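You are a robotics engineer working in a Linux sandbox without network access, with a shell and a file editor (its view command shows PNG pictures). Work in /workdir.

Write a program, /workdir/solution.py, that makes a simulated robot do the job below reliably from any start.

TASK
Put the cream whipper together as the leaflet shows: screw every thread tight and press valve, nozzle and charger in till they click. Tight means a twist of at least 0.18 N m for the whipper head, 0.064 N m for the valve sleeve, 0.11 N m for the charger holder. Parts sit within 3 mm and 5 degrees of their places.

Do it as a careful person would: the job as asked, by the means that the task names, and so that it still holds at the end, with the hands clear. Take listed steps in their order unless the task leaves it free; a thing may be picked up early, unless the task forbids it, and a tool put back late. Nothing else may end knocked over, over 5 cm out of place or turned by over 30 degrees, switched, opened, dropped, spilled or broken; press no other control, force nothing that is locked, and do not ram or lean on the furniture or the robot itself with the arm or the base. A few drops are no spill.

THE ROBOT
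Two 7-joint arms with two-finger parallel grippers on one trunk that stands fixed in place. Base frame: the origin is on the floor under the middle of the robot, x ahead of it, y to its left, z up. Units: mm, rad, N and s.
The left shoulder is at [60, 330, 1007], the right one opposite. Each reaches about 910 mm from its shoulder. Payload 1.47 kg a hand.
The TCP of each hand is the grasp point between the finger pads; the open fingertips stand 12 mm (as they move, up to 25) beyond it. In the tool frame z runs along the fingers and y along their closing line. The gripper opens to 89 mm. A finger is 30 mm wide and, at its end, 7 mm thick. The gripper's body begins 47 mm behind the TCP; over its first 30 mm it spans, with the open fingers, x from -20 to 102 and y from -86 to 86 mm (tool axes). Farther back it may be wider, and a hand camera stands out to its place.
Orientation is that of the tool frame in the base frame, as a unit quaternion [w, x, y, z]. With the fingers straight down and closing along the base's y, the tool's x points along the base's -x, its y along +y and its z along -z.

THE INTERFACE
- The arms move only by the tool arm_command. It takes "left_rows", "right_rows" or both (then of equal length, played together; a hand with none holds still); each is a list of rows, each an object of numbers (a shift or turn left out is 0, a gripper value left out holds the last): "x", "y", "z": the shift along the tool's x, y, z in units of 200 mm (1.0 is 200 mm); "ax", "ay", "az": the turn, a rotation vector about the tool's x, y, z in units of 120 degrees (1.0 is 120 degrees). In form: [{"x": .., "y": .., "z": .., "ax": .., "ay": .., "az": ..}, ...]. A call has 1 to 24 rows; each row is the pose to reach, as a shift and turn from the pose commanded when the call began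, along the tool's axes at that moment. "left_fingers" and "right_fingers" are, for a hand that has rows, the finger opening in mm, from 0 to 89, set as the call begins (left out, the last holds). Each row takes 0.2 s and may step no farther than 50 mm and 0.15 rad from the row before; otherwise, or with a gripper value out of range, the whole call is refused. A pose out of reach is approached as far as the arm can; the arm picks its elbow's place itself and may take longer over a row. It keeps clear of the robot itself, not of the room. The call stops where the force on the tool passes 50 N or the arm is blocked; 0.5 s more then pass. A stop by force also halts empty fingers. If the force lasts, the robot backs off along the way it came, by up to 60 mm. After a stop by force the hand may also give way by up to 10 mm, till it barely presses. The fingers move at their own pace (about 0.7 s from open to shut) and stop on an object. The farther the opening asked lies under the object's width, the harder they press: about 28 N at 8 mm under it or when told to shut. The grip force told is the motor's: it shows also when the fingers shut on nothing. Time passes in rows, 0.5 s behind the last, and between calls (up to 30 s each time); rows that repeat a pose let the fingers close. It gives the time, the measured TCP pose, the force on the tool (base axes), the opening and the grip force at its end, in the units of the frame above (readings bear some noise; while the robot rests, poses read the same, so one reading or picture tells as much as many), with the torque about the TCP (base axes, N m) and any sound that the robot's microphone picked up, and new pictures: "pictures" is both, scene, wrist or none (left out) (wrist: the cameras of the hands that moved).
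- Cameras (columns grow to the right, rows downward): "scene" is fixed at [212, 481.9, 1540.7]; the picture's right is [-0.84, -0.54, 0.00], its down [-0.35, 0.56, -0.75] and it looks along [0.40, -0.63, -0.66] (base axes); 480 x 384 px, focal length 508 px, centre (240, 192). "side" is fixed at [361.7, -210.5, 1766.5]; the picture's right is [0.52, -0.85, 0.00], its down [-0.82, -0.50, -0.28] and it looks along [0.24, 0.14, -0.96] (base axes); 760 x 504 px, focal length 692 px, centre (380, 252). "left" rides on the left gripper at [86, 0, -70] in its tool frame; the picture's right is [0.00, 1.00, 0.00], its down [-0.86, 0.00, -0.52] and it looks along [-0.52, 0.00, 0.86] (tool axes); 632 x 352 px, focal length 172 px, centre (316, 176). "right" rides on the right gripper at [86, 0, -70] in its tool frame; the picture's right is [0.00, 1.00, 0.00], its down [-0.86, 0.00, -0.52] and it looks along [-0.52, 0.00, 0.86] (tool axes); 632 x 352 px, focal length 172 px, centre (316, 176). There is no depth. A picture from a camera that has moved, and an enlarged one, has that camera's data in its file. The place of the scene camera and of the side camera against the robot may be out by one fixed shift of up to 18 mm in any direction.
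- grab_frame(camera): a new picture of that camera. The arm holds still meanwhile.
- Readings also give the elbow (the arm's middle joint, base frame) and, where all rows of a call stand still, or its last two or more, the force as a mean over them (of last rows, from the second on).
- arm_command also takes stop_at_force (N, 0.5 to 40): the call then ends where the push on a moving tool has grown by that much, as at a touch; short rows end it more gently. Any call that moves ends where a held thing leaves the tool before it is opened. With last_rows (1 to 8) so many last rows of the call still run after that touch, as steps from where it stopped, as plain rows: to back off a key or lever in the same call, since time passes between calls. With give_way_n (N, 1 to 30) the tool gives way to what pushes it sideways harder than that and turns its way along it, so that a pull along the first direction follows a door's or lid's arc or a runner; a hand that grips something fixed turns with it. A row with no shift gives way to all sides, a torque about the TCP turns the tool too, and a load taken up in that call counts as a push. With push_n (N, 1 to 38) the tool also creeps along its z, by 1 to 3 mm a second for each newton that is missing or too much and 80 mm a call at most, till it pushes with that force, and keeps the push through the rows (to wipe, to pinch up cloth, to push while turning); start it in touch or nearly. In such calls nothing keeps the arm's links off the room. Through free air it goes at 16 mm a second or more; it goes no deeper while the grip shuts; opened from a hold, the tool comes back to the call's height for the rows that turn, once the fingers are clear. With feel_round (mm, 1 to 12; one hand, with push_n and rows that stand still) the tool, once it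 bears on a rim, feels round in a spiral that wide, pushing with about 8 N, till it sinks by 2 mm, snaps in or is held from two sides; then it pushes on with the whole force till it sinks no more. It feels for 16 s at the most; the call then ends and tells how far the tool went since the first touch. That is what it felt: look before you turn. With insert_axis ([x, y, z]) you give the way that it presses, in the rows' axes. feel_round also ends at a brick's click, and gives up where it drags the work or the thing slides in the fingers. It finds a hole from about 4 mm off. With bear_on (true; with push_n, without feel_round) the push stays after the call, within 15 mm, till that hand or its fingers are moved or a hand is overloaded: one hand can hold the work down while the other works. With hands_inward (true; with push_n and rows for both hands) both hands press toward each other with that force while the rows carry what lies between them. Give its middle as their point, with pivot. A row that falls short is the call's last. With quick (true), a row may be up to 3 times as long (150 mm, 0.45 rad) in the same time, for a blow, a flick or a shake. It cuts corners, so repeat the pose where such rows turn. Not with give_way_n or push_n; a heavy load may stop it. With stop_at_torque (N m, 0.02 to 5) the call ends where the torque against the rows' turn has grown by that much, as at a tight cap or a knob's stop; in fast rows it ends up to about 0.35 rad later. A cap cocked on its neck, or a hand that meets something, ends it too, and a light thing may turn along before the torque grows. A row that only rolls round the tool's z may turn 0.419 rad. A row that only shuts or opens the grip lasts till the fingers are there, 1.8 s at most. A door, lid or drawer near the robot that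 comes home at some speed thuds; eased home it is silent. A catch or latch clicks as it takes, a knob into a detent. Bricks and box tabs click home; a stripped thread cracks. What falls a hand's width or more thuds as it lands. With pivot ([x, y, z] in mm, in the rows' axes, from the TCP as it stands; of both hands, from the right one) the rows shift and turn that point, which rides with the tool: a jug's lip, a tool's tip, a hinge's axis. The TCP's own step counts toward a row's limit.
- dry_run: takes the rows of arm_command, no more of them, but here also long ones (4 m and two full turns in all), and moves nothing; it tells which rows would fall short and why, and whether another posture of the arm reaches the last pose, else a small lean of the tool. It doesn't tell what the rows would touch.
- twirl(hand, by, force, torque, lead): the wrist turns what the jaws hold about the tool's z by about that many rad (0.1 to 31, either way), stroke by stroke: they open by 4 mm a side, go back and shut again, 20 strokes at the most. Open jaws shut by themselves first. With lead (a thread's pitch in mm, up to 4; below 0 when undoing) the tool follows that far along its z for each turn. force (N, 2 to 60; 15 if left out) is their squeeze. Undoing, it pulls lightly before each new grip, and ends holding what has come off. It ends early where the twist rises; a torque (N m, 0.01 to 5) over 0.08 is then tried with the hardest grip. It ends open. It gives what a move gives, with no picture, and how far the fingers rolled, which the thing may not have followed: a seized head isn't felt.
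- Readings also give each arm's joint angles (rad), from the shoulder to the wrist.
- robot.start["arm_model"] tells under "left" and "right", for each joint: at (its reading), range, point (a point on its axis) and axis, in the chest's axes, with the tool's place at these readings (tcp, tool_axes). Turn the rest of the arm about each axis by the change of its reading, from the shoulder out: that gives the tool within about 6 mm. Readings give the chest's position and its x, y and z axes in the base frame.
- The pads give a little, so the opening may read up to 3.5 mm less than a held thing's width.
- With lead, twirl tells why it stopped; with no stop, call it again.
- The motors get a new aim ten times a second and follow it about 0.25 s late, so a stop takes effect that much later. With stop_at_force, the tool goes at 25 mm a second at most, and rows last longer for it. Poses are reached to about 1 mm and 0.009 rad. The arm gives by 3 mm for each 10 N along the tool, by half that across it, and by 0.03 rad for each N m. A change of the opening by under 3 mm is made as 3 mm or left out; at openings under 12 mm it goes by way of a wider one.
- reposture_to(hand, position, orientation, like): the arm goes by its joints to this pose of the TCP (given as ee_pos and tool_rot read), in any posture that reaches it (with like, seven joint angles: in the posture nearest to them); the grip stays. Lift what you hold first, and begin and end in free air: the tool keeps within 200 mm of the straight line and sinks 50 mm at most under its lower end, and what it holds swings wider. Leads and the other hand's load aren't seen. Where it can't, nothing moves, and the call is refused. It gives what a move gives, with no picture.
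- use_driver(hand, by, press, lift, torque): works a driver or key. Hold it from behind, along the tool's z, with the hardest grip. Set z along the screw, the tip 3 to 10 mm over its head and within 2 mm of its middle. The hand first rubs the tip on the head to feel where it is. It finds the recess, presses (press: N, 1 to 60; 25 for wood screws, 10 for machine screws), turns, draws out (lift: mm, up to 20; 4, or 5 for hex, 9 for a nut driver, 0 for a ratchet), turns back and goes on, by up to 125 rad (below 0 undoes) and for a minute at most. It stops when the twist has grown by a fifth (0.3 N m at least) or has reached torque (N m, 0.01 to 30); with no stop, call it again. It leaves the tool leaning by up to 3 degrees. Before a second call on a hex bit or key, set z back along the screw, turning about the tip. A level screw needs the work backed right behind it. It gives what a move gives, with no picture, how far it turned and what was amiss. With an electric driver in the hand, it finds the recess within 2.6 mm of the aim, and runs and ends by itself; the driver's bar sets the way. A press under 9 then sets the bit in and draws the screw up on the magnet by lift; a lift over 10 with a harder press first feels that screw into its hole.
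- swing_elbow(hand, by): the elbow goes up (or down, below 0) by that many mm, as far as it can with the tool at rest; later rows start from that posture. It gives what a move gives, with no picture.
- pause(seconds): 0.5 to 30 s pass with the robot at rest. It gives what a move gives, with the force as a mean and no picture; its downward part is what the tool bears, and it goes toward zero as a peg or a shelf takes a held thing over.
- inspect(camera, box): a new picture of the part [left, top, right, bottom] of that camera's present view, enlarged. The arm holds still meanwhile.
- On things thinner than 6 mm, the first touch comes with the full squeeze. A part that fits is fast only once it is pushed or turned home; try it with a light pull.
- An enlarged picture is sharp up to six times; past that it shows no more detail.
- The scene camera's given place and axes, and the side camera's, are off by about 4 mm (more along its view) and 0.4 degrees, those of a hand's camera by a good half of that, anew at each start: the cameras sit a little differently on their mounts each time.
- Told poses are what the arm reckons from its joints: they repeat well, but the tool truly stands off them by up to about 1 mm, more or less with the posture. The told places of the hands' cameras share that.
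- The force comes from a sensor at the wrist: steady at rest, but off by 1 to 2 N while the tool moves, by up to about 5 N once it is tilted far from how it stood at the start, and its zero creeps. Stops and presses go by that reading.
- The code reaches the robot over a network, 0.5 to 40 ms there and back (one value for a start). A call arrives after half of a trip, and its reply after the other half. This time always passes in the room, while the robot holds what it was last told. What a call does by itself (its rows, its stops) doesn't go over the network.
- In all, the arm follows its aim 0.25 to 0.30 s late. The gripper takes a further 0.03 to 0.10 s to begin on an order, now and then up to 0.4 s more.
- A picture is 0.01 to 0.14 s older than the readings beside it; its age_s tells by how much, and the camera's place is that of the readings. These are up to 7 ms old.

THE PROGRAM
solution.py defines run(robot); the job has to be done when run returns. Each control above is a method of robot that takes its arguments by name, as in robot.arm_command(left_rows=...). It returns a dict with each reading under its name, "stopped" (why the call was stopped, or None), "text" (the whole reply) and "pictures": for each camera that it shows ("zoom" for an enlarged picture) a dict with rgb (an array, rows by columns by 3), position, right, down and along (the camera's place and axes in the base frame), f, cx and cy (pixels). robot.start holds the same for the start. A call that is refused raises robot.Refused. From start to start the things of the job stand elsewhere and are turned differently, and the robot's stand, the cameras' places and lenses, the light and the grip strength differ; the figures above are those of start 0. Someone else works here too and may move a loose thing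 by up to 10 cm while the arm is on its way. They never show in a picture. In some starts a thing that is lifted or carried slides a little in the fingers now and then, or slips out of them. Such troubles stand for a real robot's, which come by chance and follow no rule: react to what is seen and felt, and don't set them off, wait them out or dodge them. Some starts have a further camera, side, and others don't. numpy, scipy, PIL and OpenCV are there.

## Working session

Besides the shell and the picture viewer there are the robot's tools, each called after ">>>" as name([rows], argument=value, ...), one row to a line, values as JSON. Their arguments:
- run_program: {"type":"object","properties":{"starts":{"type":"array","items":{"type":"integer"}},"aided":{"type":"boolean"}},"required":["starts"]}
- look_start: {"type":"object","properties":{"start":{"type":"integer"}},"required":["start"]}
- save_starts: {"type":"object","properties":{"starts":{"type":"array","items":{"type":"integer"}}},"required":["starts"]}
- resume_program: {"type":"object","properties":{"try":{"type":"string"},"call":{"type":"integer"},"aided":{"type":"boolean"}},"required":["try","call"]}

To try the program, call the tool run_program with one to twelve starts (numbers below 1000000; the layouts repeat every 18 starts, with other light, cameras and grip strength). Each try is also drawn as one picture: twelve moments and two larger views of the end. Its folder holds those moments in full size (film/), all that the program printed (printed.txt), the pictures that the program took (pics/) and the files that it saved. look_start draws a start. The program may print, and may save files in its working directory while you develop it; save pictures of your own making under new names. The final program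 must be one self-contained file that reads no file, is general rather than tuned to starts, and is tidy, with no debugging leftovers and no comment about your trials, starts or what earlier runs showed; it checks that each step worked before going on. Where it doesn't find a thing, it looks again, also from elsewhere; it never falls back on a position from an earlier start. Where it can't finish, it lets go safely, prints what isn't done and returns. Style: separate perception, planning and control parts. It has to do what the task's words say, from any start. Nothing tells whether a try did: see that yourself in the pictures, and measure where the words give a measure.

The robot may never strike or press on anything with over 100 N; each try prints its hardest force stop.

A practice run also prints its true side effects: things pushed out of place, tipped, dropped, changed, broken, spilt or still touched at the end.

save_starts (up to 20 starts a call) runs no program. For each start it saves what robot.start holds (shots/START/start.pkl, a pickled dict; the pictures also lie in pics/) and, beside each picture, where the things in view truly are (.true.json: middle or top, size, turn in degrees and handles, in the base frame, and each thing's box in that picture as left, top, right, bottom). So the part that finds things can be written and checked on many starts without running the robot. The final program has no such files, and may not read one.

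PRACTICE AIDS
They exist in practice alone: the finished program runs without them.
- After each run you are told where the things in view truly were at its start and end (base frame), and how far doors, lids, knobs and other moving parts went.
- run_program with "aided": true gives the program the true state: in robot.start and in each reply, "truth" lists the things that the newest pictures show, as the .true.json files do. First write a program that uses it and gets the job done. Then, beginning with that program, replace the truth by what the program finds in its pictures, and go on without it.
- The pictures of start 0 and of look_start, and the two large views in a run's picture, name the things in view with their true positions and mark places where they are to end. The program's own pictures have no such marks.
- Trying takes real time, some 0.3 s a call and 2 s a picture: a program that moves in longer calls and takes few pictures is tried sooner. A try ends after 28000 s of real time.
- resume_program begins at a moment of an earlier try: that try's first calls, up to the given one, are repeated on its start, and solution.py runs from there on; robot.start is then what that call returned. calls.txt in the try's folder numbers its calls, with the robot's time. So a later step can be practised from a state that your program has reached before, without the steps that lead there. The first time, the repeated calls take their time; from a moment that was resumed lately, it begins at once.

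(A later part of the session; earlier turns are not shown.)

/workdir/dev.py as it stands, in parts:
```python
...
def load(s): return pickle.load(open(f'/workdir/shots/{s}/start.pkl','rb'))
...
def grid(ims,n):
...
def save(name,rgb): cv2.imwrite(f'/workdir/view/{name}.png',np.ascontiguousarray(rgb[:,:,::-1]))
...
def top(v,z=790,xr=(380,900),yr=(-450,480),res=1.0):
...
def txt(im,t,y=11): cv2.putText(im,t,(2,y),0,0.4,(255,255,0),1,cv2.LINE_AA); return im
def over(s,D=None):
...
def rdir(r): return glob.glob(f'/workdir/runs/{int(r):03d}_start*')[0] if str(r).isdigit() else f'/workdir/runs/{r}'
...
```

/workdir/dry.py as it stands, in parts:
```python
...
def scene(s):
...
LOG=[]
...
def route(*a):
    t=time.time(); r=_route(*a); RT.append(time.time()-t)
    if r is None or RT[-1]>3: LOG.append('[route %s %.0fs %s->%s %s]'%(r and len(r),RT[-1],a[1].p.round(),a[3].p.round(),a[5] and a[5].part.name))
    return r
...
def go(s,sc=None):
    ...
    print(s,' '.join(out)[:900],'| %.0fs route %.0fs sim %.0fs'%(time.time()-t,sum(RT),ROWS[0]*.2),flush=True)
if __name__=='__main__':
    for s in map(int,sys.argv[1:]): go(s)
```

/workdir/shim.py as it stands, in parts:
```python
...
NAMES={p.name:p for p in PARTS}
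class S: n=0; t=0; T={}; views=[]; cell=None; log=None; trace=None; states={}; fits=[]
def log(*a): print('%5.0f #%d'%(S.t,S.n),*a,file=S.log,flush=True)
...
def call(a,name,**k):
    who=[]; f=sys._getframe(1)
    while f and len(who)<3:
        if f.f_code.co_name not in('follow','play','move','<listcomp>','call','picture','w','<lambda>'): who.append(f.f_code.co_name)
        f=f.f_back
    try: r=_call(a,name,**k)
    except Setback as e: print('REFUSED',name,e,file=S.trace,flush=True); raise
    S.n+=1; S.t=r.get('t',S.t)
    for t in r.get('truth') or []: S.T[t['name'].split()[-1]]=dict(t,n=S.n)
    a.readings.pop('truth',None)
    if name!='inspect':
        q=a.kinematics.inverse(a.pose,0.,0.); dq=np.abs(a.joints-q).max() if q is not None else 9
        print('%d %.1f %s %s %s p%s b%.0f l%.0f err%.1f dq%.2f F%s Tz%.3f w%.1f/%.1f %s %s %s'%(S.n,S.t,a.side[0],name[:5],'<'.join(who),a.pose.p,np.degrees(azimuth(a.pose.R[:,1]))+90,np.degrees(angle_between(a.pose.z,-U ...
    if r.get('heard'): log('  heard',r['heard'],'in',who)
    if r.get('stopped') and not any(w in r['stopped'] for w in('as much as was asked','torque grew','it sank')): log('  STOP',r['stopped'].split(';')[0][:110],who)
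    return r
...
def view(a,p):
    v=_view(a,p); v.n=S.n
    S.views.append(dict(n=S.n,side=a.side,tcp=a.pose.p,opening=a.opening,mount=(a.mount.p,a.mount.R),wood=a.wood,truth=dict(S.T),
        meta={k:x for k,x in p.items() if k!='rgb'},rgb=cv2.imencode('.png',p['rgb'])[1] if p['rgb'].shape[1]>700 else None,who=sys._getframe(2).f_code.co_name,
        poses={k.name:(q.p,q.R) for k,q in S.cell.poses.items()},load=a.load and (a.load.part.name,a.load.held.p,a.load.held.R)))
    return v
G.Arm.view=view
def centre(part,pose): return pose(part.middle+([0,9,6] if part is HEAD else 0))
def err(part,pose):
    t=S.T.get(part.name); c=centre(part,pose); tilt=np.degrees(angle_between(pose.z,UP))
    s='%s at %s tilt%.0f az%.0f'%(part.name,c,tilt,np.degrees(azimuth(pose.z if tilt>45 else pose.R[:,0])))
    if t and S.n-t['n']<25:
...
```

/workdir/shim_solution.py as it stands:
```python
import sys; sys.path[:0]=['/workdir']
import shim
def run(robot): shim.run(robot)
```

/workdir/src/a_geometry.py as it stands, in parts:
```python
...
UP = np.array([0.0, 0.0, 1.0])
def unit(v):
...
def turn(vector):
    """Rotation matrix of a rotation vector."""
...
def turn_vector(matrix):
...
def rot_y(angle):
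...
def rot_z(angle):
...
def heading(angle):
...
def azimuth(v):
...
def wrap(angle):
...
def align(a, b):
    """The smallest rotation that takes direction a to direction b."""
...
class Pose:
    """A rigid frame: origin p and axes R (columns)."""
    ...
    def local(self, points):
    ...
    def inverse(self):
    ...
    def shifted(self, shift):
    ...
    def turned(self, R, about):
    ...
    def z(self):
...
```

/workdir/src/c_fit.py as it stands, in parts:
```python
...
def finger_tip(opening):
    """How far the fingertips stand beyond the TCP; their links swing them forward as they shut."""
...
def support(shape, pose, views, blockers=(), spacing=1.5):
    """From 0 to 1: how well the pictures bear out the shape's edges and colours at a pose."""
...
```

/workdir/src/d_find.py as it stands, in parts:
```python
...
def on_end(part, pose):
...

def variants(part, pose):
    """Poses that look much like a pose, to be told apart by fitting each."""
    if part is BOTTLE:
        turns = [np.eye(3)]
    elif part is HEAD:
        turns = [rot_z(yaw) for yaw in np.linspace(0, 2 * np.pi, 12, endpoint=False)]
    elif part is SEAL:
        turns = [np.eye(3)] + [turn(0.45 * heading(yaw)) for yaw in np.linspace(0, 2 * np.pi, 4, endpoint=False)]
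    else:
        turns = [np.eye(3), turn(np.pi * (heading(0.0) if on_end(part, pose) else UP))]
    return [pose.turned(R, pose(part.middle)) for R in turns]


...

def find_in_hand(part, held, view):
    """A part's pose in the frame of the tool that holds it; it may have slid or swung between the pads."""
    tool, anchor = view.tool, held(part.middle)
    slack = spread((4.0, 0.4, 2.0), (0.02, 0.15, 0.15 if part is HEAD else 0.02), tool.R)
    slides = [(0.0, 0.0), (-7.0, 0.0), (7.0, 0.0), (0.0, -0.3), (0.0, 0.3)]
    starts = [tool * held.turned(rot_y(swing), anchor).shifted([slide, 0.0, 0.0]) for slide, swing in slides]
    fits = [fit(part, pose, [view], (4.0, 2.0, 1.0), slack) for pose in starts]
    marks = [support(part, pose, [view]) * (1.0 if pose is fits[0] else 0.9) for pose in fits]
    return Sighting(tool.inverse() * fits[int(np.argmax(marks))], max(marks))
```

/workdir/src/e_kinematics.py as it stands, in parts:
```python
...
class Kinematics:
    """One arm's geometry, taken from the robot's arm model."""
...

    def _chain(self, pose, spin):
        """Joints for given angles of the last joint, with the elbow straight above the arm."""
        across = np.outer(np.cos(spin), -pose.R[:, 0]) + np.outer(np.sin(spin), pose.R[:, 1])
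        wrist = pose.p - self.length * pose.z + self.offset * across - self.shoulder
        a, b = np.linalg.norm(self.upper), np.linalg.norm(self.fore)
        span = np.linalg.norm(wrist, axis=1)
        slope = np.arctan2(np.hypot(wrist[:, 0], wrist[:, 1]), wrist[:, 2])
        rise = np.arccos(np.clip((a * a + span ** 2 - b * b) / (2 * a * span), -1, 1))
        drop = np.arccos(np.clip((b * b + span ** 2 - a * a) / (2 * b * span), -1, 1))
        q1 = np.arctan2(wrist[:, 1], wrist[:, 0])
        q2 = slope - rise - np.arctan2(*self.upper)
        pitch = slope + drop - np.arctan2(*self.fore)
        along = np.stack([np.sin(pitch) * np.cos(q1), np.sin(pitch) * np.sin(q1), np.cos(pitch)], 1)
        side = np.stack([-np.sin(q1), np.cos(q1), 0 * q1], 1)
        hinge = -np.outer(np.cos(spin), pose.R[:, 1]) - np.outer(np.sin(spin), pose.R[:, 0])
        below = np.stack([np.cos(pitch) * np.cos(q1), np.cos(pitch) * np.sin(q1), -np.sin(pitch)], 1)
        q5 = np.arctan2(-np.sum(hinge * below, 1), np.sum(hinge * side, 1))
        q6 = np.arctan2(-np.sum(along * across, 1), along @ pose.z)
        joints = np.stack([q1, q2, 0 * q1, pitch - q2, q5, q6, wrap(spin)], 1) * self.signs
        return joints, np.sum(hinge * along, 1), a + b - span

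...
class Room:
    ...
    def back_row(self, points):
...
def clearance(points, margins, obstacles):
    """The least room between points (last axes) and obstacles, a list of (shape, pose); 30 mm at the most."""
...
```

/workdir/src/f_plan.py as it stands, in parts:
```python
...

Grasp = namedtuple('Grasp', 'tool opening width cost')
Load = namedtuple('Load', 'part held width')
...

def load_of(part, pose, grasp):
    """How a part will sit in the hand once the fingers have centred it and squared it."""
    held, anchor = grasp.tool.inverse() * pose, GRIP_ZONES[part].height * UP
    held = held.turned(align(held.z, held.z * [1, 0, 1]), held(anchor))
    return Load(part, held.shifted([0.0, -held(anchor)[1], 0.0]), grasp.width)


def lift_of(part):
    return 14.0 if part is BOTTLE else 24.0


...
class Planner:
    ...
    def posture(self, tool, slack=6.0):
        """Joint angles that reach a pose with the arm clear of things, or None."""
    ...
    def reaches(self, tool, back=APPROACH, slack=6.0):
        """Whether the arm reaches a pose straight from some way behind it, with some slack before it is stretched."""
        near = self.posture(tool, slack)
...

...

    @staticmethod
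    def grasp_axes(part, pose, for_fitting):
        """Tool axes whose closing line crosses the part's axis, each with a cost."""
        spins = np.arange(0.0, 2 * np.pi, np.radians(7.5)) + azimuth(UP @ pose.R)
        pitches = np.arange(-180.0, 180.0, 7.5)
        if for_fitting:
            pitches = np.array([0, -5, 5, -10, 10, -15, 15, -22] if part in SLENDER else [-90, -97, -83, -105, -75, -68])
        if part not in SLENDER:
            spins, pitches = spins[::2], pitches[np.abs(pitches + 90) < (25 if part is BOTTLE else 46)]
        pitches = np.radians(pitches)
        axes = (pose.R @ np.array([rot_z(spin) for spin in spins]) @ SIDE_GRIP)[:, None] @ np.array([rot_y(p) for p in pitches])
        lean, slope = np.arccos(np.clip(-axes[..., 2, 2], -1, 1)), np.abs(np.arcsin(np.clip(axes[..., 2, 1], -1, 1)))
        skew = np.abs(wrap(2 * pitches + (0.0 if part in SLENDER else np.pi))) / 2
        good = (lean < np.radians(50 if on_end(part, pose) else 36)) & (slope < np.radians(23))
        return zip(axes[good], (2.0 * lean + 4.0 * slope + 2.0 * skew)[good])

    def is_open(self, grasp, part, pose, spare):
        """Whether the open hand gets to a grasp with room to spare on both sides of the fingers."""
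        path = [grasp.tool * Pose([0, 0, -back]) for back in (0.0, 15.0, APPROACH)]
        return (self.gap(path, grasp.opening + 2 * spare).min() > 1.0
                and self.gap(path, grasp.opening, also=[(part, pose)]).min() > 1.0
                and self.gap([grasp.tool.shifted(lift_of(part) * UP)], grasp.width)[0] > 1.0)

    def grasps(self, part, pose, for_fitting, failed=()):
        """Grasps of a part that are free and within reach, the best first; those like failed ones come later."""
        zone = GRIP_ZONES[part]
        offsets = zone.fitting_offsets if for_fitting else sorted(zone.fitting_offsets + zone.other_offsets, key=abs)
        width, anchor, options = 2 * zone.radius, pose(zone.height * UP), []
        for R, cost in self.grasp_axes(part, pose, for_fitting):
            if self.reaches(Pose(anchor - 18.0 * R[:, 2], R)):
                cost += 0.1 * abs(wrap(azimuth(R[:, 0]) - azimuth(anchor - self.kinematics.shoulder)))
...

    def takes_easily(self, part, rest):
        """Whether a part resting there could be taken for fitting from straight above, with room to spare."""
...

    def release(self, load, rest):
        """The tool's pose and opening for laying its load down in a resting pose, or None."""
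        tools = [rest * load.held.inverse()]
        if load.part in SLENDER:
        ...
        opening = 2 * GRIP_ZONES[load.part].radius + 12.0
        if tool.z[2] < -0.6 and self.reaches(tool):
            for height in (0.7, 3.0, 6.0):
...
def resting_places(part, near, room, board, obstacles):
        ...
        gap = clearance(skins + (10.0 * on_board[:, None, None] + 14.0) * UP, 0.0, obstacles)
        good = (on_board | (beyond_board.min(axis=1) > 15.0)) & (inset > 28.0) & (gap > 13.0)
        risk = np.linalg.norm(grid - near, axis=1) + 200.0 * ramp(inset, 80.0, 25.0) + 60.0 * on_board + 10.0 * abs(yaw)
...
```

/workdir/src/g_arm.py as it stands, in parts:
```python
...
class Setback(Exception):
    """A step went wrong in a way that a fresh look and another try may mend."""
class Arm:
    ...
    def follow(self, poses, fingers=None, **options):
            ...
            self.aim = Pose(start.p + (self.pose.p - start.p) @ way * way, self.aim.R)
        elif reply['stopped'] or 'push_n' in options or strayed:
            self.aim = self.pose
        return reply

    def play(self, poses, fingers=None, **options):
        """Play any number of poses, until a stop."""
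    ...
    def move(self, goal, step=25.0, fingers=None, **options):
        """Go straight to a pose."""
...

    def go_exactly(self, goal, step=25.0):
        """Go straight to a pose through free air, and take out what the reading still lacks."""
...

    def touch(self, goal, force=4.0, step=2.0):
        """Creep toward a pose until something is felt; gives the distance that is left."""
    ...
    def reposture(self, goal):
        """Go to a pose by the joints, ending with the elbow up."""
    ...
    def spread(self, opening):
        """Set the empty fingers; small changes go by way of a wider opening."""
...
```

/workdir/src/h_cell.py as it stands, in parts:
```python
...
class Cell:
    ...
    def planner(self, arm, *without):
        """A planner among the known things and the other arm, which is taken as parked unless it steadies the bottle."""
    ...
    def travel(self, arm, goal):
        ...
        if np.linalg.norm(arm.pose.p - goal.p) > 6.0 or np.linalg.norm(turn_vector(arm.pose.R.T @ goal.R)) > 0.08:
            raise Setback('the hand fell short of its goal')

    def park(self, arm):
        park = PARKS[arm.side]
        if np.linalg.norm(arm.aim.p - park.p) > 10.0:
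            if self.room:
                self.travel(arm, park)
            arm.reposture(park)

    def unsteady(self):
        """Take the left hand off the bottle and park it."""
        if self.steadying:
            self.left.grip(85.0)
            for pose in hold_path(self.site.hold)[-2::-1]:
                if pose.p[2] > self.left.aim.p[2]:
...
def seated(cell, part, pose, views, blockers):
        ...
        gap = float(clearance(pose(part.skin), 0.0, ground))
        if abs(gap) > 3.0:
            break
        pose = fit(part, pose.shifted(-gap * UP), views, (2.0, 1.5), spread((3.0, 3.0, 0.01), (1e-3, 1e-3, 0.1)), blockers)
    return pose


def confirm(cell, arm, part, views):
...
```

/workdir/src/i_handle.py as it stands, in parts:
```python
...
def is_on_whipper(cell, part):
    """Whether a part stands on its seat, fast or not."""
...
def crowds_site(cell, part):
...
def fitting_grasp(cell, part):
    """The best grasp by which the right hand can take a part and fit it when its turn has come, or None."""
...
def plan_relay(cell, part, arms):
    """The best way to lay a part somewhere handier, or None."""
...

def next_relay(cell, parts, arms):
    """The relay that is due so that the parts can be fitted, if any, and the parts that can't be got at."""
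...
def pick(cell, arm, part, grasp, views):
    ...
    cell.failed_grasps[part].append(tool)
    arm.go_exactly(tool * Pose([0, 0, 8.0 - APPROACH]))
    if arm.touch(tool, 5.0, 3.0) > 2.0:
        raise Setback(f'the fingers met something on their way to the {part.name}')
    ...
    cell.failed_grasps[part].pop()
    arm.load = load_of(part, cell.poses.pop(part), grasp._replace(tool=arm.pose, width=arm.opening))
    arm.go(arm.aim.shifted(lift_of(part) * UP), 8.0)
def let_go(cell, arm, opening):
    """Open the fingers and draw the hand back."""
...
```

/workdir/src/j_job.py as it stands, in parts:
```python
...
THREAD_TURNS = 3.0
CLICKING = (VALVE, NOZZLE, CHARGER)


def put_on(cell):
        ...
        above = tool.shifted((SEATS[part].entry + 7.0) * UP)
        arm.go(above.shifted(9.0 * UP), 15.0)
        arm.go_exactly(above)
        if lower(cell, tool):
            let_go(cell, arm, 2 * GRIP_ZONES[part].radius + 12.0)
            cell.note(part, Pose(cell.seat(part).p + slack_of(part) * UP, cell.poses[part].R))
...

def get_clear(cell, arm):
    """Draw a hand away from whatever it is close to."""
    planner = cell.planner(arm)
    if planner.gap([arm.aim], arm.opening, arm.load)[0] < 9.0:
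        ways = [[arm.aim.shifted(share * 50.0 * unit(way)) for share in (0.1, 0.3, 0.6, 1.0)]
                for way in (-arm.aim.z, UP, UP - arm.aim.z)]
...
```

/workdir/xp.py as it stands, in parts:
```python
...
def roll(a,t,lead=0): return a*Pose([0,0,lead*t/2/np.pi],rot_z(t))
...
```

```bash
cd /workdir; cp shim_solution.py solution.py; cat dev.py; ls view | head -40; ls runs/006_start5 runs/006_start5/pics | head -40
```

```text
import pickle,json,glob,numpy as np,cv2
def load(s): return pickle.load(open(f'/workdir/shots/{s}/start.pkl','rb'))
def truth(s):
    T={}
    for f in glob.glob(f'/workdir/shots/{s}/pics/*.true.json'):
        for t in json.load(open(f))['things']: T[t['name']]=t
    return T
def proj(p,X):
    d=np.asarray(X,float)-np.asarray(p['position'])
    z=d@np.asarray(p['along'])
    return np.stack([p['cx']+p['f']*(d@np.asarray(p['right']))/z,p['cy']+p['f']*(d@np.asarray(p['down']))/z],-1)
def ortho(p,z=780,xr=(350,1000),yr=(-500,600),res=2):
    xs=np.arange(xr[1],xr[0],-res);ys=np.arange(yr[1],yr[0],-res)
    X=np.stack(np.broadcast_arrays(xs[:,None],ys[None],z),-1)
    uv=proj(p,X).astype(np.float32)-0.5
    return cv2.remap(p['rgb'],uv[...,0],uv[...,1],cv2.INTER_LINEAR)
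def grid(ims,n):
    h=max(i.shape[0] for i in ims);w=max(i.shape[1] for i in ims)
    ims=[np.pad(i,((0,h-i.shape[0]),(0,w-i.shape[1]),(0,0))) for i in ims]
    while len(ims)%n: ims.append(np.zeros_like(ims[0]))
    return np.vstack([np.hstack(ims[i:i+n]) for i in range(0,len(ims),n)])
def save(name,rgb): cv2.imwrite(f'/workdir/view/{name}.png',np.ascontiguousarray(rgb[:,:,::-1]))
def pic(path):
    p=json.load(open(path.replace('.png','.json')))
    p={k:(np.array(v) if isinstance(v,list) else v) for k,v in p.items()}
    p['rgb']=cv2.imread(path)[:,:,::-1].copy();return p
def plane(p,o,ex,ey,xr,yr,res,step=10,lab=True):
    xs=np.arange(xr[0],xr[1],res);ys=np.arange(yr[0],yr[1],res)
    X=np.asarray(o,float)+xs[None,:,None]*np.asarray(ex)+ys[:,None,None]*np.asarray(ey)
    uv=proj(p,X).astype(np.float32)-0.5
    im=cv2.remap(p['rgb'],uv[...,0],uv[...,1],cv2.INTER_CUBIC)
    im=(255*(im/255.)**0.6).astype(np.uint8);ov=im.copy()
    for x in np.arange(np.ceil(xr[0]/step)*step,xr[1],step):
        u=int(round((x-xr[0])/res));cv2.line(ov,(u,0),(u,im.shape[0]),(0,255,255),1)
        if lab:cv2.putText(im,'%g'%x,(u+1,10),0,0.33,(255,255,0),1)
    for y in np.arange(np.ceil(yr[0]/step)*step,yr[1],step):
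        v=int(round((y-yr[0])/res));cv2.line(ov,(0,v),(im.shape[1],v),(0,255,255),1)
        if lab:cv2.putText(im,'%g'%y,(0,v-1),0,0.33,(255,255,0),1)
    return cv2.addWeighted(im,0.75,ov,0.25,0)
def pk(f): return pickle.load(open(f,'rb'))
def data(s): return pk(f'/workdir/runs/00{6 if s<9 else 7}_start{s}/data.pkl')
def mk(p,mount=None,wood=None):
    from c_fit import View,CAMERA_MOUNT
    return View(p,p['tcp'][0],p.get('w',88.8),mount or CAMERA_MOUNT,wood)
def mosaic(D,h,mount=None):
    from c_fit import stitch
    return mk(stitch(D[h+'_full'],D[h+'_tiles']),mount)
def top(v,z=790,xr=(380,900),yr=(-450,480),res=1.0):
    xs=np.arange(xr[1],xr[0],-res);ys=np.arange(yr[1],yr[0],-res)
    X=np.stack(np.broadcast_arrays(xs[:,None],ys[None],z),-1)
    return cv2.remap(v.rgb,v.project(X).astype(np.float32),None,cv2.INTER_LINEAR)
import sys; sys.path.insert(0,'/workdir/src'); np.set_printoptions(precision=2,suppress=True)

def draw(v,items,centre=None,size=None,out=None,gamma=0.7):
    """items: (shape,pose[,colour])"""
    from c_fit import visible
    k=1 if size is None else out/size
    im=(255*(v.rgb/255.)**gamma).astype(np.uint8); o=np.zeros(2)
    if centre is not None:
        u=v.project(np.asarray(centre,float)); o=u-size/2
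        im=cv2.warpAffine(im,np.array([[k,0,-o[0]*k],[0,k,-o[1]*k]]),(out,out),flags=cv2.INTER_CUBIC)
    im=np.ascontiguousarray(im)
    for it in items:
        ol=it[0] if len(it)==1 else visible(it[0].outline(it[1],v.camera.p,2.0),v)
        for u in (v.project(ol.points)-o)*k: cv2.circle(im,(int(round(u[0]*4)),int(round(u[1]*4))),3,it[2] if len(it)>2 else (0,255,0),-1,cv2.LINE_AA,2)
    return im
def txt(im,t,y=11): cv2.putText(im,t,(2,y),0,0.4,(255,255,0),1,cv2.LINE_AA); return im
def over(s,D=None):
    from a_geometry import Pose
    D=D or data(s); M=pk('/workdir/mounts.pkl')
    return [mosaic(D,h,Pose(*M[s,h])) for h in('left','right')],D['truth']
def rdir(r): return glob.glob(f'/workdir/runs/{int(r):03d}_start*')[0] if str(r).isdigit() else f'/workdir/runs/{r}'
_R={}
def rec(r):
    if r not in _R: _R[r]=pk(rdir(r)+'/dev.pkl')
    return _R[r]
def rview(r,n):
    from c_fit import View,Pose
    e=[v for v in rec(r)['views'] if v['n']==n][-1]
    rgb=cv2.imdecode(e['rgb'],1) if e['rgb'] is not None else cv2.imread(glob.glob(rdir(r)+f'/pics/{n+1:03d}_*.png')[0])[:,:,::-1].copy()
    v=View(dict(e['meta'],rgb=rgb),e['tcp'],e['opening'],Pose(*e['mount']),e['wood']); v.e=e; v.n=n; return v
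a.png
b.png
sc0.png
sc1.png
scene0.pkl
scene1.pkl
scene10.pkl
scene11.pkl
scene12.pkl
scene13.pkl
scene14.pkl
scene15.pkl
scene16.pkl
scene17.pkl
scene2.pkl
scene3.pkl
scene4.pkl
scene5.pkl
scene6.pkl
scene7.pkl
scene8.pkl
scene9.pkl
sd0.png
sd1.png
sd2.png
runs/006_start5:
calls.txt
data.pkl
film
film.png
pics
printed.txt
solution.py

runs/006_start5/pics:
000_left.json
000_left.png
000_right.json
000_right.png
000_scene.json
000_scene.png
000_side.json
000_side.png
005_zoom.json
005_zoom.png
006_zoom.json
006_zoom.png
007_zoom.json
007_zoom.png
008_zoom.json
008_zoom.png
009_zoom.json
009_zoom.png
010_zoom.json
010_zoom.png
011_zoom.json
011_zoom.png
012_zoom.json
012_zoom.png
013_zoom.json
013_zoom.png
014_zoom.json
014_zoom.png
016_zoom.json
016_zoom.png
```

```bash
cd /workdir; cat > s1.py <<'E'
from dry import *
ims=[]
for s in map(int,sys.argv[1:]):
    room,board,P=scene(s); vs,T=over(s)
    p=P[NOZZLE]; c=p(NOZZLE.middle)
    print(s,'nozzle',c,'axis',p.z,'front',room.front,'left',room.left,'board',board.p, 'in board frame',board.local(c), 'dist L %.0f R %.0f'%(np.hypot(*(c[:2]-[60,330])),np.hypot(*(c[:2]-[60,-330]))))
    for q in PARTS:
        if q is not NOZZLE:
            g=clearance(p(NOZZLE.skin),0.,[(q,P[q])])
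            if g<30: print('   ',q.name,'%.1f'%g)
    print('    board %.1f back %.1f'%(clearance(p(NOZZLE.skin),0.,[(BOARD,board)]),room.back_row(p(NOZZLE.skin)).min()))
    v=vs[0] if c[1]>-30 else vs[1]
    im=top(v,790,(c[0]-90,c[0]+90),(c[1]-90,c[1]+90),0.5); im=(255*(im/255.)**.7).astype(np.uint8); ims.append(txt(im,str(s)))
save('a',grid(ims,3))
E
python s1.py 2 5 7 10 12 16
```

```text
2 nozzle [465.    89.   798.97] axis [-0.34 -0.94 -0.  ] front 398.5 left 230.0 board [545.  25. 780.] in board frame [-80.    64.    18.97] dist L 471 R 583
    board 0.0 back 204.0
5 nozzle [444.    79.   788.86] axis [-0.03  1.   -0.  ] front 398.5 left 278.0 board [545.  75. 780.] in board frame [-101.      4.      8.86] dist L 459 R 561
    board 6.4 back 230.4
7 nozzle [491. 189. 788.] axis [-0.45  0.88 -0.16] front 448.0 left 377.0 board [595. 175. 780.] in board frame [-104.   14.    8.] dist L 453 R 675
    sleeve 11.1
    board 3.0 back 226.0
10 nozzle [515.    76.   788.86] axis [ 0.9  -0.44  0.  ] front 448.0 left 378.5 board [598. 192. 780.] in board frame [ -70.42 -124.04    8.86] dist L 521 R 610
    board 4.4 back 221.3
12 nozzle [520.   231.   788.97] axis [ 0.72 -0.7   0.  ] front 499.0 left 378.5 board [639. 188. 780.] in board frame [-117.43   47.13    8.97] dist L 471 R 725
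    holder 5.7
    board 15.9 back 247.2
16 nozzle [509.  20. 788.] axis [-0.95  0.28 -0.16] front 494.5 left 228.5 board [662.  12. 780.] in board frame [-153.    8.    8.] dist L 546 R 569
    holder -4.0
    board 30.0 back 250.8
```

View /workdir/view/a.png

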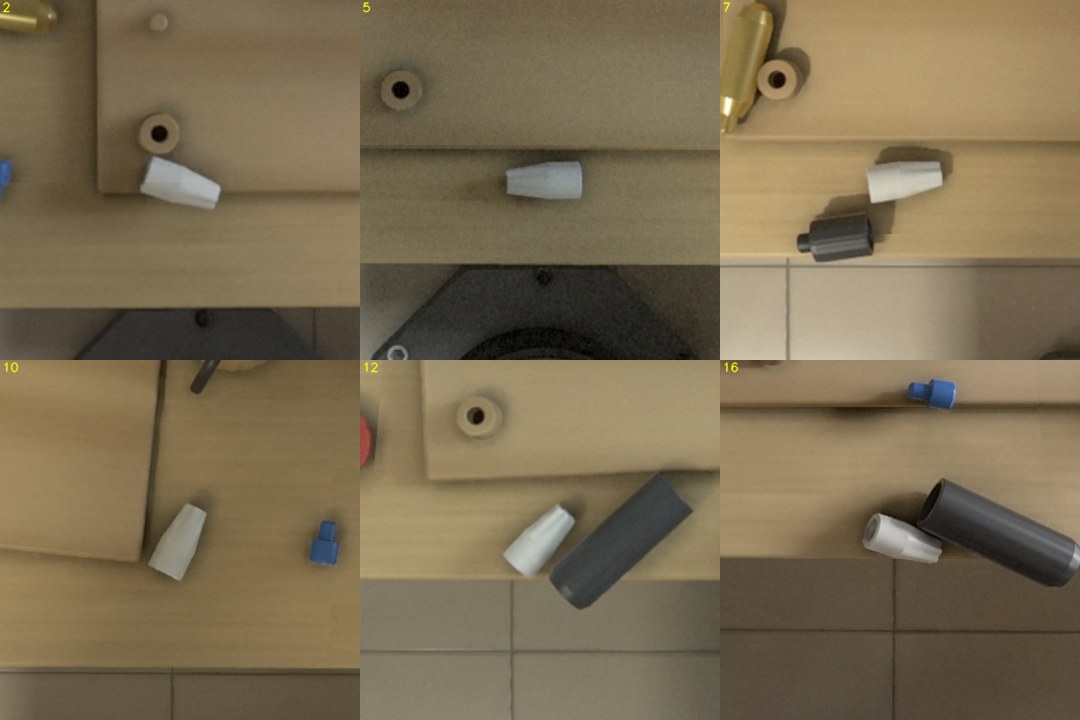

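```bash
cd /workdir; python - <<'E'
import re
def sub(f,a,b,n=1):
    s=open(f).read(); assert s.count(a)>=1,(f,a); assert n==0 or s.count(a)==n,(f,a,s.count(a)); open(f,'w').write(s.replace(a,b))
open('ed.py','w').write('''def sub(f,a,b,n=1):
    import glob
    f=glob.glob(f'/workdir/src/{f}_*.py')[0] if len(f)==1 else f
    s=open(f).read(); assert s.count(a)>=1,(f,a); assert n==0 or s.count(a)==n,(f,a,s.count(a)); open(f,'w').write(s.replace(a,b))
def between(f,a,b,new):
    """replace from the start of a up to (not including) b"""
    import glob
    f=glob.glob(f'/workdir/src/{f}_*.py')[0] if len(f)==1 else f
    s=open(f).read(); assert s.count(a)==1,(f,a,s.count(a)); i=s.index(a); j=s.index(b,i+1) if b else len(s); open(f,'w').write(s[:i]+new+s[j:])
''')
from ed import *
sub('e','''    def _chain(self, pose, spin):''','''    def forward(self, joints):
        """The tool's pose in a posture."""
        tool = self.tool
        for point, axis, angle in list(zip(self.points, self.axes, joints))[::-1]:
            tool = tool.turned(turn(angle * axis), point)
        return tool

    def _chain(self, pose, spin):''')
between('f','def load_of(','def lift_of','''def load_of(part, pose, grasp):
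    """How a part will sit in the hand once the fingers have centred it and squared it."""
    held = grasp.tool.inverse() * pose
    by_its_ends = abs(held.z[1]) > 0.7
    anchor = part.middle if by_its_ends else GRIP_ZONES[part].height * UP
    held = held.turned(align(held.z, held.z * ([0, 1, 0] if by_its_ends else [1, 0, 1])), held(anchor))
    return Load(part, held.shifted([0.0, -held(anchor)[1], 0.0]), grasp.width)


''')
between('f','''    @staticmethod
    def grasp_axes''','    def is_open','''    @staticmethod
    def side_grips(part, pose, for_fitting):
        """Grips whose closing line crosses the part's axis."""
        zone = GRIP_ZONES[part]
        offsets = zone.fitting_offsets if for_fitting else sorted(zone.fitting_offsets + zone.other_offsets, key=abs)
        spins = np.arange(0.0, 2 * np.pi, np.radians(7.5)) + azimuth(UP @ pose.R)
        pitches = np.arange(-180.0, 180.0, 7.5)
        if for_fitting:
            pitches = np.array([0, -5, 5, -10, 10, -15, 15, -22] if part in SLENDER else [-90, -97, -83, -105, -75, -68])
        if part not in SLENDER:
            spins, pitches = spins[::2], pitches[np.abs(pitches + 90) < (25 if part is BOTTLE else 46)]
        pitches = np.radians(pitches)
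        axes = (pose.R @ np.array([rot_z(spin) for spin in spins]) @ SIDE_GRIP)[:, None] @ np.array([rot_y(p) for p in pitches])
        lean, slope = np.arccos(np.clip(-axes[..., 2, 2], -1, 1)), np.abs(np.arcsin(np.clip(axes[..., 2, 1], -1, 1)))
        skew = np.abs(wrap(2 * pitches + (0.0 if part in SLENDER else np.pi))) / 2
        good = (lean < np.radians(50 if on_end(part, pose) else 36)) & (slope < np.radians(23))
        return [Grip(Pose(pose(zone.height * UP), R), 2 * zone.radius, offsets, zone.depths, cost)
                for R, cost in zip(axes[good], (2.0 * lean + 4.0 * slope + 2.0 * skew)[good])]

    @staticmethod
    def end_grips(part, pose):
        """Grips of a lying part from end to end."""
        grips, depths = [], (part.radius - 2.5, 3.0)
        for closing, lean in itertools.product((pose.z, -pose.z), np.radians([0.0, 12.0, -12.0, 24.0, -24.0])):
            along = turn(lean * closing) @ unit(closing[2] * closing - UP)
            frame = Pose(pose(part.middle), np.stack([np.cross(closing, along), closing, along], 1))
            grips.append(Grip(frame, part.length, (0.0, -6.0, 6.0, -10.0, 10.0), depths, 1.0 + 2.0 * abs(lean)))
        return grips

''')
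between('f','''        zone = GRIP_ZONES[part]
        offsets = zone.fitting_offsets if for_fitting else sorted(zone.fitting_offsets + zone.other_offsets, key=abs)
        width, anchor''','    def takes_easily','''        grips, options = self.side_grips(part, pose, for_fitting), []
        if part in SLENDER and not for_fitting and abs(pose.z[2]) < 0.4:
            grips += self.end_grips(part, pose)
        for frame, width, offsets, depths, cost in grips:
            if self.reaches(frame * Pose([0, 0, -18.0])):
                cost += 0.1 * abs(wrap(azimuth(frame.R[:, 0]) - azimuth(frame.p - self.kinematics.shoulder)))
                for (i, offset), (j, depth) in itertools.product(enumerate(offsets), enumerate(depths)):
                    tool = frame * Pose([-offset, 0.0, depth - finger_tip(width)])
                    doubt = sum(np.linalg.norm(tool.p - old.p) < 5.0 and np.trace(tool.R.T @ old.R) > 2.97 for old in failed)
                    options += [(Grasp(tool, width + 2 * gap, width, cost + 0.25 * i + 0.35 * j + doubt + extra), spare)
                                for gap, spare, extra in ((6.5, 2.0, 0.0), (4.0, 1.5, 0.3), (2.5, 0.3, 1.0))]
        done = set()
        for grasp, spare in sorted(options, key=lambda option: option[0].cost):
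            if grasp.tool in done or self.gap([grasp.tool], grasp.width)[0] < 1.0:
                done.add(grasp.tool)
            elif self.is_open(grasp, part, pose, spare) and self.reaches(grasp.tool):
                done.add(grasp.tool)
                yield grasp

''')
sub('f',"Grasp = namedtuple(","Grip = namedtuple('Grip', 'frame width offsets depths cost')\nGrasp = namedtuple(")
between('f','''        tools = [rest * load.held.inverse()]''','''        if tool.z[2] < -0.6 and''','''        tool, opening = rest * load.held.inverse(), min(load.width + 12.0, 89.0)
        if load.part in SLENDER:
            tool = tool.turned(turn(rest.z * np.arctan2(np.cross(UP, tool.z) @ rest.z, -tool.z[2])), rest.p)
''')
sub('f',"good = (on_board | (beyond_board.min(axis=1) > 15.0)) & (inset > 28.0) & (gap > 13.0)","good = (on_board | (beyond_board.min(axis=1) > 15.0)) & (inset > 28.0) & (gap > 13.0)")
# arm
between('g','    def go_exactly','    def touch','')
sub('g','''        elif reply['stopped'] or 'push_n' in options or strayed:
            self.aim = self.pose
''','''        elif reply['stopped'] or 'push_n' in options or strayed:
            self.aim = self.pose
        elif len(poses) > 2:
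            self.aim = self.aim.shifted(0.25 * (self.pose.p - self.aim.p))
''')
sub('i',"    arm.go_exactly(tool * Pose([0, 0, 8.0 - APPROACH]))\n","    arm.go(tool * Pose([0, 0, 8.0 - APPROACH]))\n")
sub('i',"grasp._replace(tool=arm.pose, width=arm.opening))","grasp._replace(tool=arm.pose))")
sub('j',"""        arm.go(above.shifted(9.0 * UP), 15.0)
        arm.go_exactly(above)
""","""        arm.go(above, 12.0)
""")
sub('j',"let_go(cell, arm, 2 * GRIP_ZONES[part].radius + 12.0)","let_go(cell, arm, arm.load.width + 12.0)")
sub('j',"arm.go_exactly(","arm.go(",0)
sub('j',"CLICKING = (VALVE, NOZZLE, CHARGER)\n","")
# posture
sub('h','''            raise Setback('the hand fell short of its goal')
''','''            raise Setback('the hand fell short of its goal')
        if not arm.load:
            self.straighten(arm)

    def straighten(self, arm):
        """Rows let the posture drift: bring the elbow back over the arm, if the hand has room to sway meanwhile."""
        if abs(arm.joints[2]) > 0.8:
            arm.call('swing_elbow', hand=arm.side, by=300.0)
        joints = arm.kinematics.inverse(arm.aim)
        if joints is not None and np.abs(joints - arm.joints).max() > 0.3:
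            sway = [arm.kinematics.forward(arm.joints + share * (joints - arm.joints)) for share in (0.25, 0.5, 0.75)]
            if self.planner(arm).gap(sway, arm.opening).min() > 14.0:
                arm.reposture(arm.aim)
''')
between('h','''        if abs(gap) > 3.0:
            break
''','''    return pose


def confirm''','''        if abs(gap) > 3.0:
            break
        pose = levelled(part, pose)
        pose = pose.shifted(-clearance(pose(part.skin), 0.0, ground) * UP)
        pose = fit(part, pose, views, (2.0, 1.5), spread((3.0, 3.0, 0.01), (1e-3, 1e-3, 0.1)), blockers)
''')
sub('d','''def variants(part, pose):''','''def levelled(part, pose):
    """A pose with its tilt set to the one at which the part rests on a level top, if that is close to it."""
    rises = np.array([1.0, -1.0] + [0.0] * (part in SLENDER) + [-0.158] * (part is NOZZLE))
    rise = rises[np.abs(np.arcsin(rises) - np.arcsin(np.clip(pose.z[2], -1, 1))).argmin()]
    level = pose.turned(align(pose.z, rise * UP + np.sqrt(1 - rise ** 2) * heading(azimuth(pose.z))), pose(part.middle))
    return level if np.abs(level(part.skin) - pose(part.skin))[:, 2].max() < 2.4 else pose


def variants(part, pose):''')
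between('d','def find_in_hand',None,'''def find_in_hand(part, held, view):
    """A part's pose in the frame of the tool that holds it; it may have slid or swung between the pads."""
    tool, anchor = view.tool, held(part.middle)
    firm, loose = (spread((4.0, 0.4, 2.0), (0.01, swing, 0.15 if part is HEAD else 0.01), tool.R) for swing in (0.01, 0.15))
    starts = [(held.shifted([slide, 0.0, 0.0]), firm, trust) for slide, trust in ((0.0, 1.0), (-7.0, 0.93), (7.0, 0.93))]
    starts += [(held.turned(rot_y(swing), anchor), loose, 0.85) for swing in (0.0, -0.3, 0.3)]
    fits = [fit(part, tool * start, [view], (4.0, 2.0, 1.0), slack) for start, slack, _ in starts]
    marks = [trust * support(part, pose, [view]) for pose, (_, _, trust) in zip(fits, starts)]
    return Sighting(tool.inverse() * fits[int(np.argmax(marks))], max(marks))
''')
E
grep -n "align" src/a_geometry.py; python - <<'E'
import sys; sys.path[:0]=['/workdir','/workdir/src']
import pickle
from j_job import *
np.set_printoptions(precision=1,suppress=True,linewidth=200)
d=pickle.load(open('/workdir/runs/032_start3/dev.pkl','rb'))
for n,s in d['states'].items():
    r=s['readings']
    if n>386: break
    K=Kinematics(r['arm_model']['right'],Pose(r['chest position'],np.array(r['chest axes']).T))
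    p=Pose(r['right_ee_pos'],Rotation.from_quat(np.roll(r['right_tool_rot'],-1)).as_matrix())
    q=K.inverse(p,0,0); j=np.array(r['right_joint angles'])
    m=K.forward((q+j)/2)
    print(n,'%.2f'%np.abs(q-j).max(),K.forward(j).p-p.p,K.forward(q).p-p.p,m.p-p.p,'%.2f'%np.linalg.norm(turn_vector(m.R.T@p.R)))
E
```

```text
53:def align(a, b):
0 0.46 [ 0.3  0.1 -0.2] [-0.1 -0.  -0. ] [-1.4 -0.9  2.7] 0.01
27 0.02 [ 0.2  0.2 -0.2] [-0.2  0.2 -0.1] [ 0.   0.2 -0.1] 0.00
31 0.09 [ 0.2  0.7 -0.2] [-0.   0.1  0. ] [ 0.   0.4 -0.2] 0.00
35 0.24 [0.1 0.5 0.7] [-0.1  0.1 -0. ] [0.  0.3 0.4] 0.00
39 0.15 [0.1 1.1 0.1] [-0.   0.1  0. ] [-0.1  0.6 -0.5] 0.00
43 0.33 [-0.4 -0.  -0.2] [-0.1  0.1 -0. ] [-0.6 -0.3 -1.7] 0.00
47 0.36 [ 0.4 -0.2  0.3] [-0.1  0.1 -0. ] [-0.6 -0.5 -2.8] 0.01
51 0.21 [-0.3  0.5  0.3] [-0.1  0.1 -0. ] [-0.9 -0.  -1.9] 0.00
55 0.27 [ 0.1 -0.1  0.9] [-0.1  0.1  0. ] [-0.9 -0.3 -2.3] 0.01
70 0.02 [ 0.3 -0.4  0.4] [-0.   0.2 -0. ] [ 0.2 -0.1  0.2] 0.00
87 0.50 [ 0.1 -0.7  0.2] [-0.1  0.1 -0. ] [-4.6 -0.9 -9.3] 0.02
91 0.26 [-0.5  0.3  0. ] [-0.1  0.1 -0. ] [-0.8 -0.1 -1.7] 0.00
105 0.02 [ 0.1 -0.1  0.5] [0.  0.1 0. ] [0.1 0.  0.3] 0.00
126 0.02 [ 0.1 -0.1  0.5] [0.  0.1 0. ] [ 0.  -0.   0.3] 0.00
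132 0.36 [ 0.1 -0.2 -0. ] [-0.1  0.1 -0. ] [-0.9 -0.4 -3.1] 0.01
150 0.03 [ 0.7 -0.7  0.5] [-0.   0.1 -0. ] [ 0.3 -0.3  0.2] 0.00
154 0.27 [0.1 0.3 0. ] [-0.   0.1  0. ] [-0.2  0.1 -1.1] 0.00
172 0.02 [-0.   0.8 -0.5] [0.  0.1 0. ] [-0.   0.5 -0.2] 0.00
178 0.48 [-0.   0.9  0.1] [-0.   0.1 -0. ] [0.2 0.8 1.3] 0.00
195 0.05 [ 0.2 -0.2  0.2] [-0.1  0.2 -0. ] [ 0. -0.  0.] 0.00
199 0.15 [ 0.2  0.4 -0.3] [-0.   0.1 -0. ] [-0.1  0.2 -0.6] 0.00
211 0.49 [-0.  -0.6  0.4] [-0.   0.1  0.1] [-1.7 -0.8 -6.5] 0.01
233 0.78 [ 0.8 -0.5  0.5] [-0.   0.1  0. ] [ -2.9  -3.7 -16.5] 0.04
237 0.84 [ 0.1  0.8 -0.2] [0.  0.1 0. ] [-0.3 -0.   8.5] 0.01
260 1.13 [0.4 0.2 0.4] [-0.  0.  0.] [ -7.5  -9.6 -39.2] 0.10
327 1.22 [0.7 0.2 0.6] [-0.   0.1 -0. ] [-11.1 -13.3 -49.8] 0.13
331 0.98 [ 0.3 -0.2  0.4] [0.  0.2 0. ] [-0.6 -0.8 14.1] 0.03
352 0.85 [-0.1  0.1  0.3] [-0.1  0.1 -0. ] [-15.1   0.7 -29.6] 0.08
378 1.55 [0.1 0.1 0.2] [-0.   0.   0.1] [-48.5  67.5 -97.5] 0.36
382 2.35 [-0.   0.3  0.3] [-0.   0.1 -0. ] [ -5.9  -1.4 -84.9] 0.19
385 2.60 [-0.3  0.2  0.1] [-0.1  0.1  0. ] [  2.2   7.4 197.9] 0.34
386 2.60 [-0.  -0.1  0.1] [-0.1  0.1  0. ] [  2.3   7.3 197.9] 0.34
```

```bash
cd /workdir; python - <<'E'
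from ed import *
sub('f','''        good = (on_board | (beyond_board.min(axis=1) > 15.0)) & (inset > 28.0) & (gap > 13.0)
''','''        apart = clearance(skins, 0.0, [(shape, pose) for shape, pose in obstacles if shape in PARTS])
        good = (on_board | (beyond_board.min(axis=1) > 15.0)) & (inset > 28.0) & (gap > 13.0) & (apart > 26.0)
''')
between('i','def next_relay','# ====','''def hindering(cell, part, arms):
    """The few neighbours without which a part could be got at."""
    pose = cell.poses[part]
    gaps = {other: clearance(pose(part.skin), 0.0, [(other, cell.poses[other])])
            for other in cell.loose() if other is not part and not is_on_whipper(cell, other)}
    near = sorted((other for other in gaps if gaps[other] < 24.0), key=gaps.get)
    for count, arm in itertools.product(range(1, len(near) + 1), arms):
        if next(cell.planner(arm, part, *near[:count]).grasps(part, pose, False), None):
            return near[:count][::-1]
    return []


def next_relay(cell, parts, arms):
    """The relay that is due so that the parts can be fitted, if any, and the parts that can't be got at."""
    stuck = []
    for part in parts:
        grasp = None if crowds_site(cell, part) and not cell.steadying else fitting_grasp(cell, part)
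        if grasp is None or grasp.cost > FAIR_COST:
            plan = plan_relay(cell, part, arms)
            if plan and (grasp is None or plan.grasp.cost + 1.0 < grasp.cost):
                return plan, []
            stuck += [part] if grasp is None else []
    plans = (plan_relay(cell, other, arms) for part in stuck for other in hindering(cell, part, arms))
    return next(filter(None, plans), None), stuck


''')
sub('j','''        get_clear(cell, arm)
        if arm.load:''','''        get_clear(cell, arm)
        if not arm.load and abs(arm.joints[2]) > 1.0:
            arm.move(Pose(np.r_[arm.aim.p[:2], 1120.0], arm.aim.R))
            arm.reposture(PARKS[arm.side])
        if arm.load:''')
sub('dry.py',"if __name__=='__main__':\n    for s in map(int,sys.argv[1:]): go(s)","""if __name__=='__main__':
    import signal
    def alarm(*a): raise KeyboardInterrupt
    signal.signal(signal.SIGALRM,alarm)
    for s in map(int,sys.argv[1:]):
        signal.alarm(150)
        try: go(s)
        except KeyboardInterrupt: print(s,'TIMEOUT',' '.join(LOG)[:400],flush=True)""")
sub('dry.py',"if r is None or RT[-1]>3:","if r is None or RT[-1]>12:")
sub('dev.py',"cv2.imread(glob.glob(rdir(r)+f'/pics/{n+1:03d}_*.png')[0])[:,:,::-1].copy()","cv2.imread(sorted(glob.glob(rdir(r)+'/pics/*_zoom.png'))[e['k']])[:,:,::-1].copy()")
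sub('shim.py',"S.views.append(dict(n=S.n,","S.views.append(dict(n=S.n,k=S.k-1,")
sub('shim.py',"class S: n=0;","class S: k=0; n=0;")
sub('shim.py',"    S.n+=1; S.t=","    S.k+=name=='inspect'; S.n+=1; S.t=")
sub('shim.py'," err%.1f dq"," dq"); sub('shim.py',"np.linalg.norm(a.pose.p-a.aim.p),dq","dq")
E
ls runs/032_start3/pics/*zoom.png | wc -l; grep -c inspect runs/032_start3/calls.txt; (OMP_NUM_THREADS=1 python dry.py 5 7 10 2 6 16 8 > /tmp/d1.txt 2>&1 &) ; OMP_NUM_THREADS=1 python dry.py 12 13 14 15 17 0 1 3; sleep 20; cat /tmp/d1.txt
```

```text
105
105
12 bot>0.5 sea>L0.0 noz>2.4 cha>L1.1 sea0.0 hea0.0 val0.3 sle0.1 noz0.1 cha0.0 hol0.5 | 31s route 21s sim 361s
13 hol>0.1 bot>0.0 hea>L0.0 sle>0.1 noz>L0.1 cha>1.8 sea0.0 hea0.0 val0.3 sle0.0 noz0.0 cha0.1 hol0.1 | 34s route 23s sim 410s
14 bot>0.0 val>0.5 noz>L0.1 cha>L0.0 sea1.4 [route None 6s [736. -33. 832.]->[ 564. -305.  959.] seal] <Setback: there is no free way for the hand.> sea0.0 hea0.5 val0.1 sle1.4 noz0.2 cha0.1 hol0.4 | 51s route 43s sim 384s
15 bot>0.0 val>0.0 sea1.5 hea0.4 val0.2 sle0.9 noz0.1 cha0.2 hol0.2 | 33s route 28s sim 298s
17 bot>0.0 hea>L0.1 val>L0.0 sle>L1.2 sea0.0 hea0.0 val0.2 sle0.1 noz0.2 cha0.0 hol0.7 | 33s route 25s sim 364s
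0 bot>0.0 val>L0.3 sle>L1.1 noz>L0.1 hol>L1.1 sea0.0 hea0.3 val0.2 sle0.0 noz0.1 cha0.1 hol0.0 | 38s route 28s sim 403s
1 bot>0.0 sea>0.0 val>0.0 sle>L1.1 cha>1.5 hol>L0.7 hol>0.0 sea0.0 hea0.1 val0.0 sle1.1 noz0.0 cha0.0 hol0.0 | 33s route 16s sim 422s
3 bot>0.0 val>0.0 cha>L0.0 sea0.0 hea0.0 val0.1 sle1.3 noz0.4 cha0.1 hol1.2 | 29s route 23s sim 325s
5 bot>0.0 val>L0.0 noz>1.5 hol>L0.0 sea0.0 hea0.0 val0.2 sle0.1 noz0.1 cha0.3 hol0.0 | 33s route 24s sim 357s
7 bot>0.0 sle>0.1 noz>L2.3 cha>L1.4 hol>L2.3 sea1.4 hea0.0 <Setback: the valve cannot be grasped.> <Not fitted: valve, sleeve, nozzle, charger, holder.> | 43s route 8s sim 305s
10 bot>0.0 sle>0.9 noz>L1.4 cha>L0.4 sea0.0 hea0.1 val0.2 sle0.1 noz0.1 cha0.0 hol0.3 | 30s route 22s sim 369s
2 bot>0.0 noz>1.9 hol>L2.8 sea0.0 hea0.1 val0.1 sle0.4 noz0.1 cha0.3 hol0.0 | 28s route 20s sim 341s
6 bot>0.0 val>L2.0 noz>L0.0 cha>L0.1 hol>L0.1 sea0.0 hea0.4 val0.2 sle0.1 noz0.0 cha0.0 hol0.0 | 34s route 23s sim 401s
16 bot>0.0 cha>L0.0 hol>0.1 sea0.5 [route None 12s [550. 182. 831.]->[ 562. -305.  958.] seal] <Setback: there is no free way for the hand.> sea0.0 hea1.1 val0.1 sle0.1 noz0.6 cha0.1 hol0.1 | 49s route 37s sim 338s
8 bot>0.0 val>L0.4 hol>2.9 sea1.3 hea2.6 val0.2 sle0.2 noz1.7 cha0.6 hol0.1 | 45s route 33s sim 336s
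```

```bash
cd /workdir; cat > s1.py <<'E'
from dry import *
ims=[]
for a in sys.argv[1:]:
    s,name=a.split(':'); s=int(s); part=[p for p in PARTS if p.name.startswith(name)][0]
    room,board,P=scene(s); vs,T=over(s)
    p=P[part]; c=p(part.middle)
    print(s,part.name,c,'axis',p.z,T[part.name]['tilt'],'front',room.front,'left',room.left,'board',board.p, 'in board frame',board.local(c), 'dist L %.0f R %.0f'%(np.hypot(*(c[:2]-[60,330])),np.hypot(*(c[:2]-[60,-330]))))
    for q in PARTS:
        if q is not part:
            g=clearance(p(part.skin),0.,[(q,P[q])])
            if g<30: print('   ',q.name,'%.1f'%g)
    print('    board %.1f back %.1f'%(clearance(p(part.skin),0.,[(BOARD,board)]),room.back_row(p(part.skin)).min()))
    v=vs[0] if c[1]>-30 else vs[1]
    im=top(v,790,(c[0]-90,c[0]+90),(c[1]-90,c[1]+90),0.5); im=(255*(im/255.)**.7).astype(np.uint8); ims.append(txt(im,a))
save('a',grid(ims,3))
E
python s1.py 7:val 14:sea 16:sea 8:hea 8:hol 6:val
```

```text
7 valve [738.   184.   786.78] axis [-0.82 -0.57 -0.  ] 90 front 448.0 left 377.0 board [595. 175. 780.] in board frame [143.     9.     6.78] dist L 694 R 851
    board 30.0 back -10.4
14 seal [741. -31. 785.] axis [ 0. -0.  1.] 0 front 497.5 left 327.5 board [645. 125. 780.] in board frame [  96. -156.    5.] dist L 771 R 744
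    board 30.0 back 42.5
16 seal [552. 184. 785.] axis [-0.  0.  1.] 0 front 494.5 left 228.5 board [662.  12. 780.] in board frame [-110.  172.    5.] dist L 513 R 712
    charger 10.5
    board 30.0 back 206.5
8 head [741.82 -70.84 802.3 ] axis [ 0.19 -0.24  0.95] 18 front 499.0 left 230.0 board [671.  26. 780.] in board frame [ 78.99 -90.3   22.3 ] dist L 791 R 729
    board -4.3 back 34.3
8 holder [677.   172.   793.28] axis [-0.08 -1.    0.  ] 90 front 499.0 left 230.0 board [671.  26. 780.] in board frame [ -6.75 145.97  13.28] dist L 637 R 795
    board 3.4 back 90.9
6 valve [750.   128.   786.63] axis [-0.12 -0.99  0.  ] 90 front 497.5 left 327.5 board [645. 125. 780.] in board frame [105.     3.     6.63] dist L 719 R 828
    board 12.1 back 25.7
```

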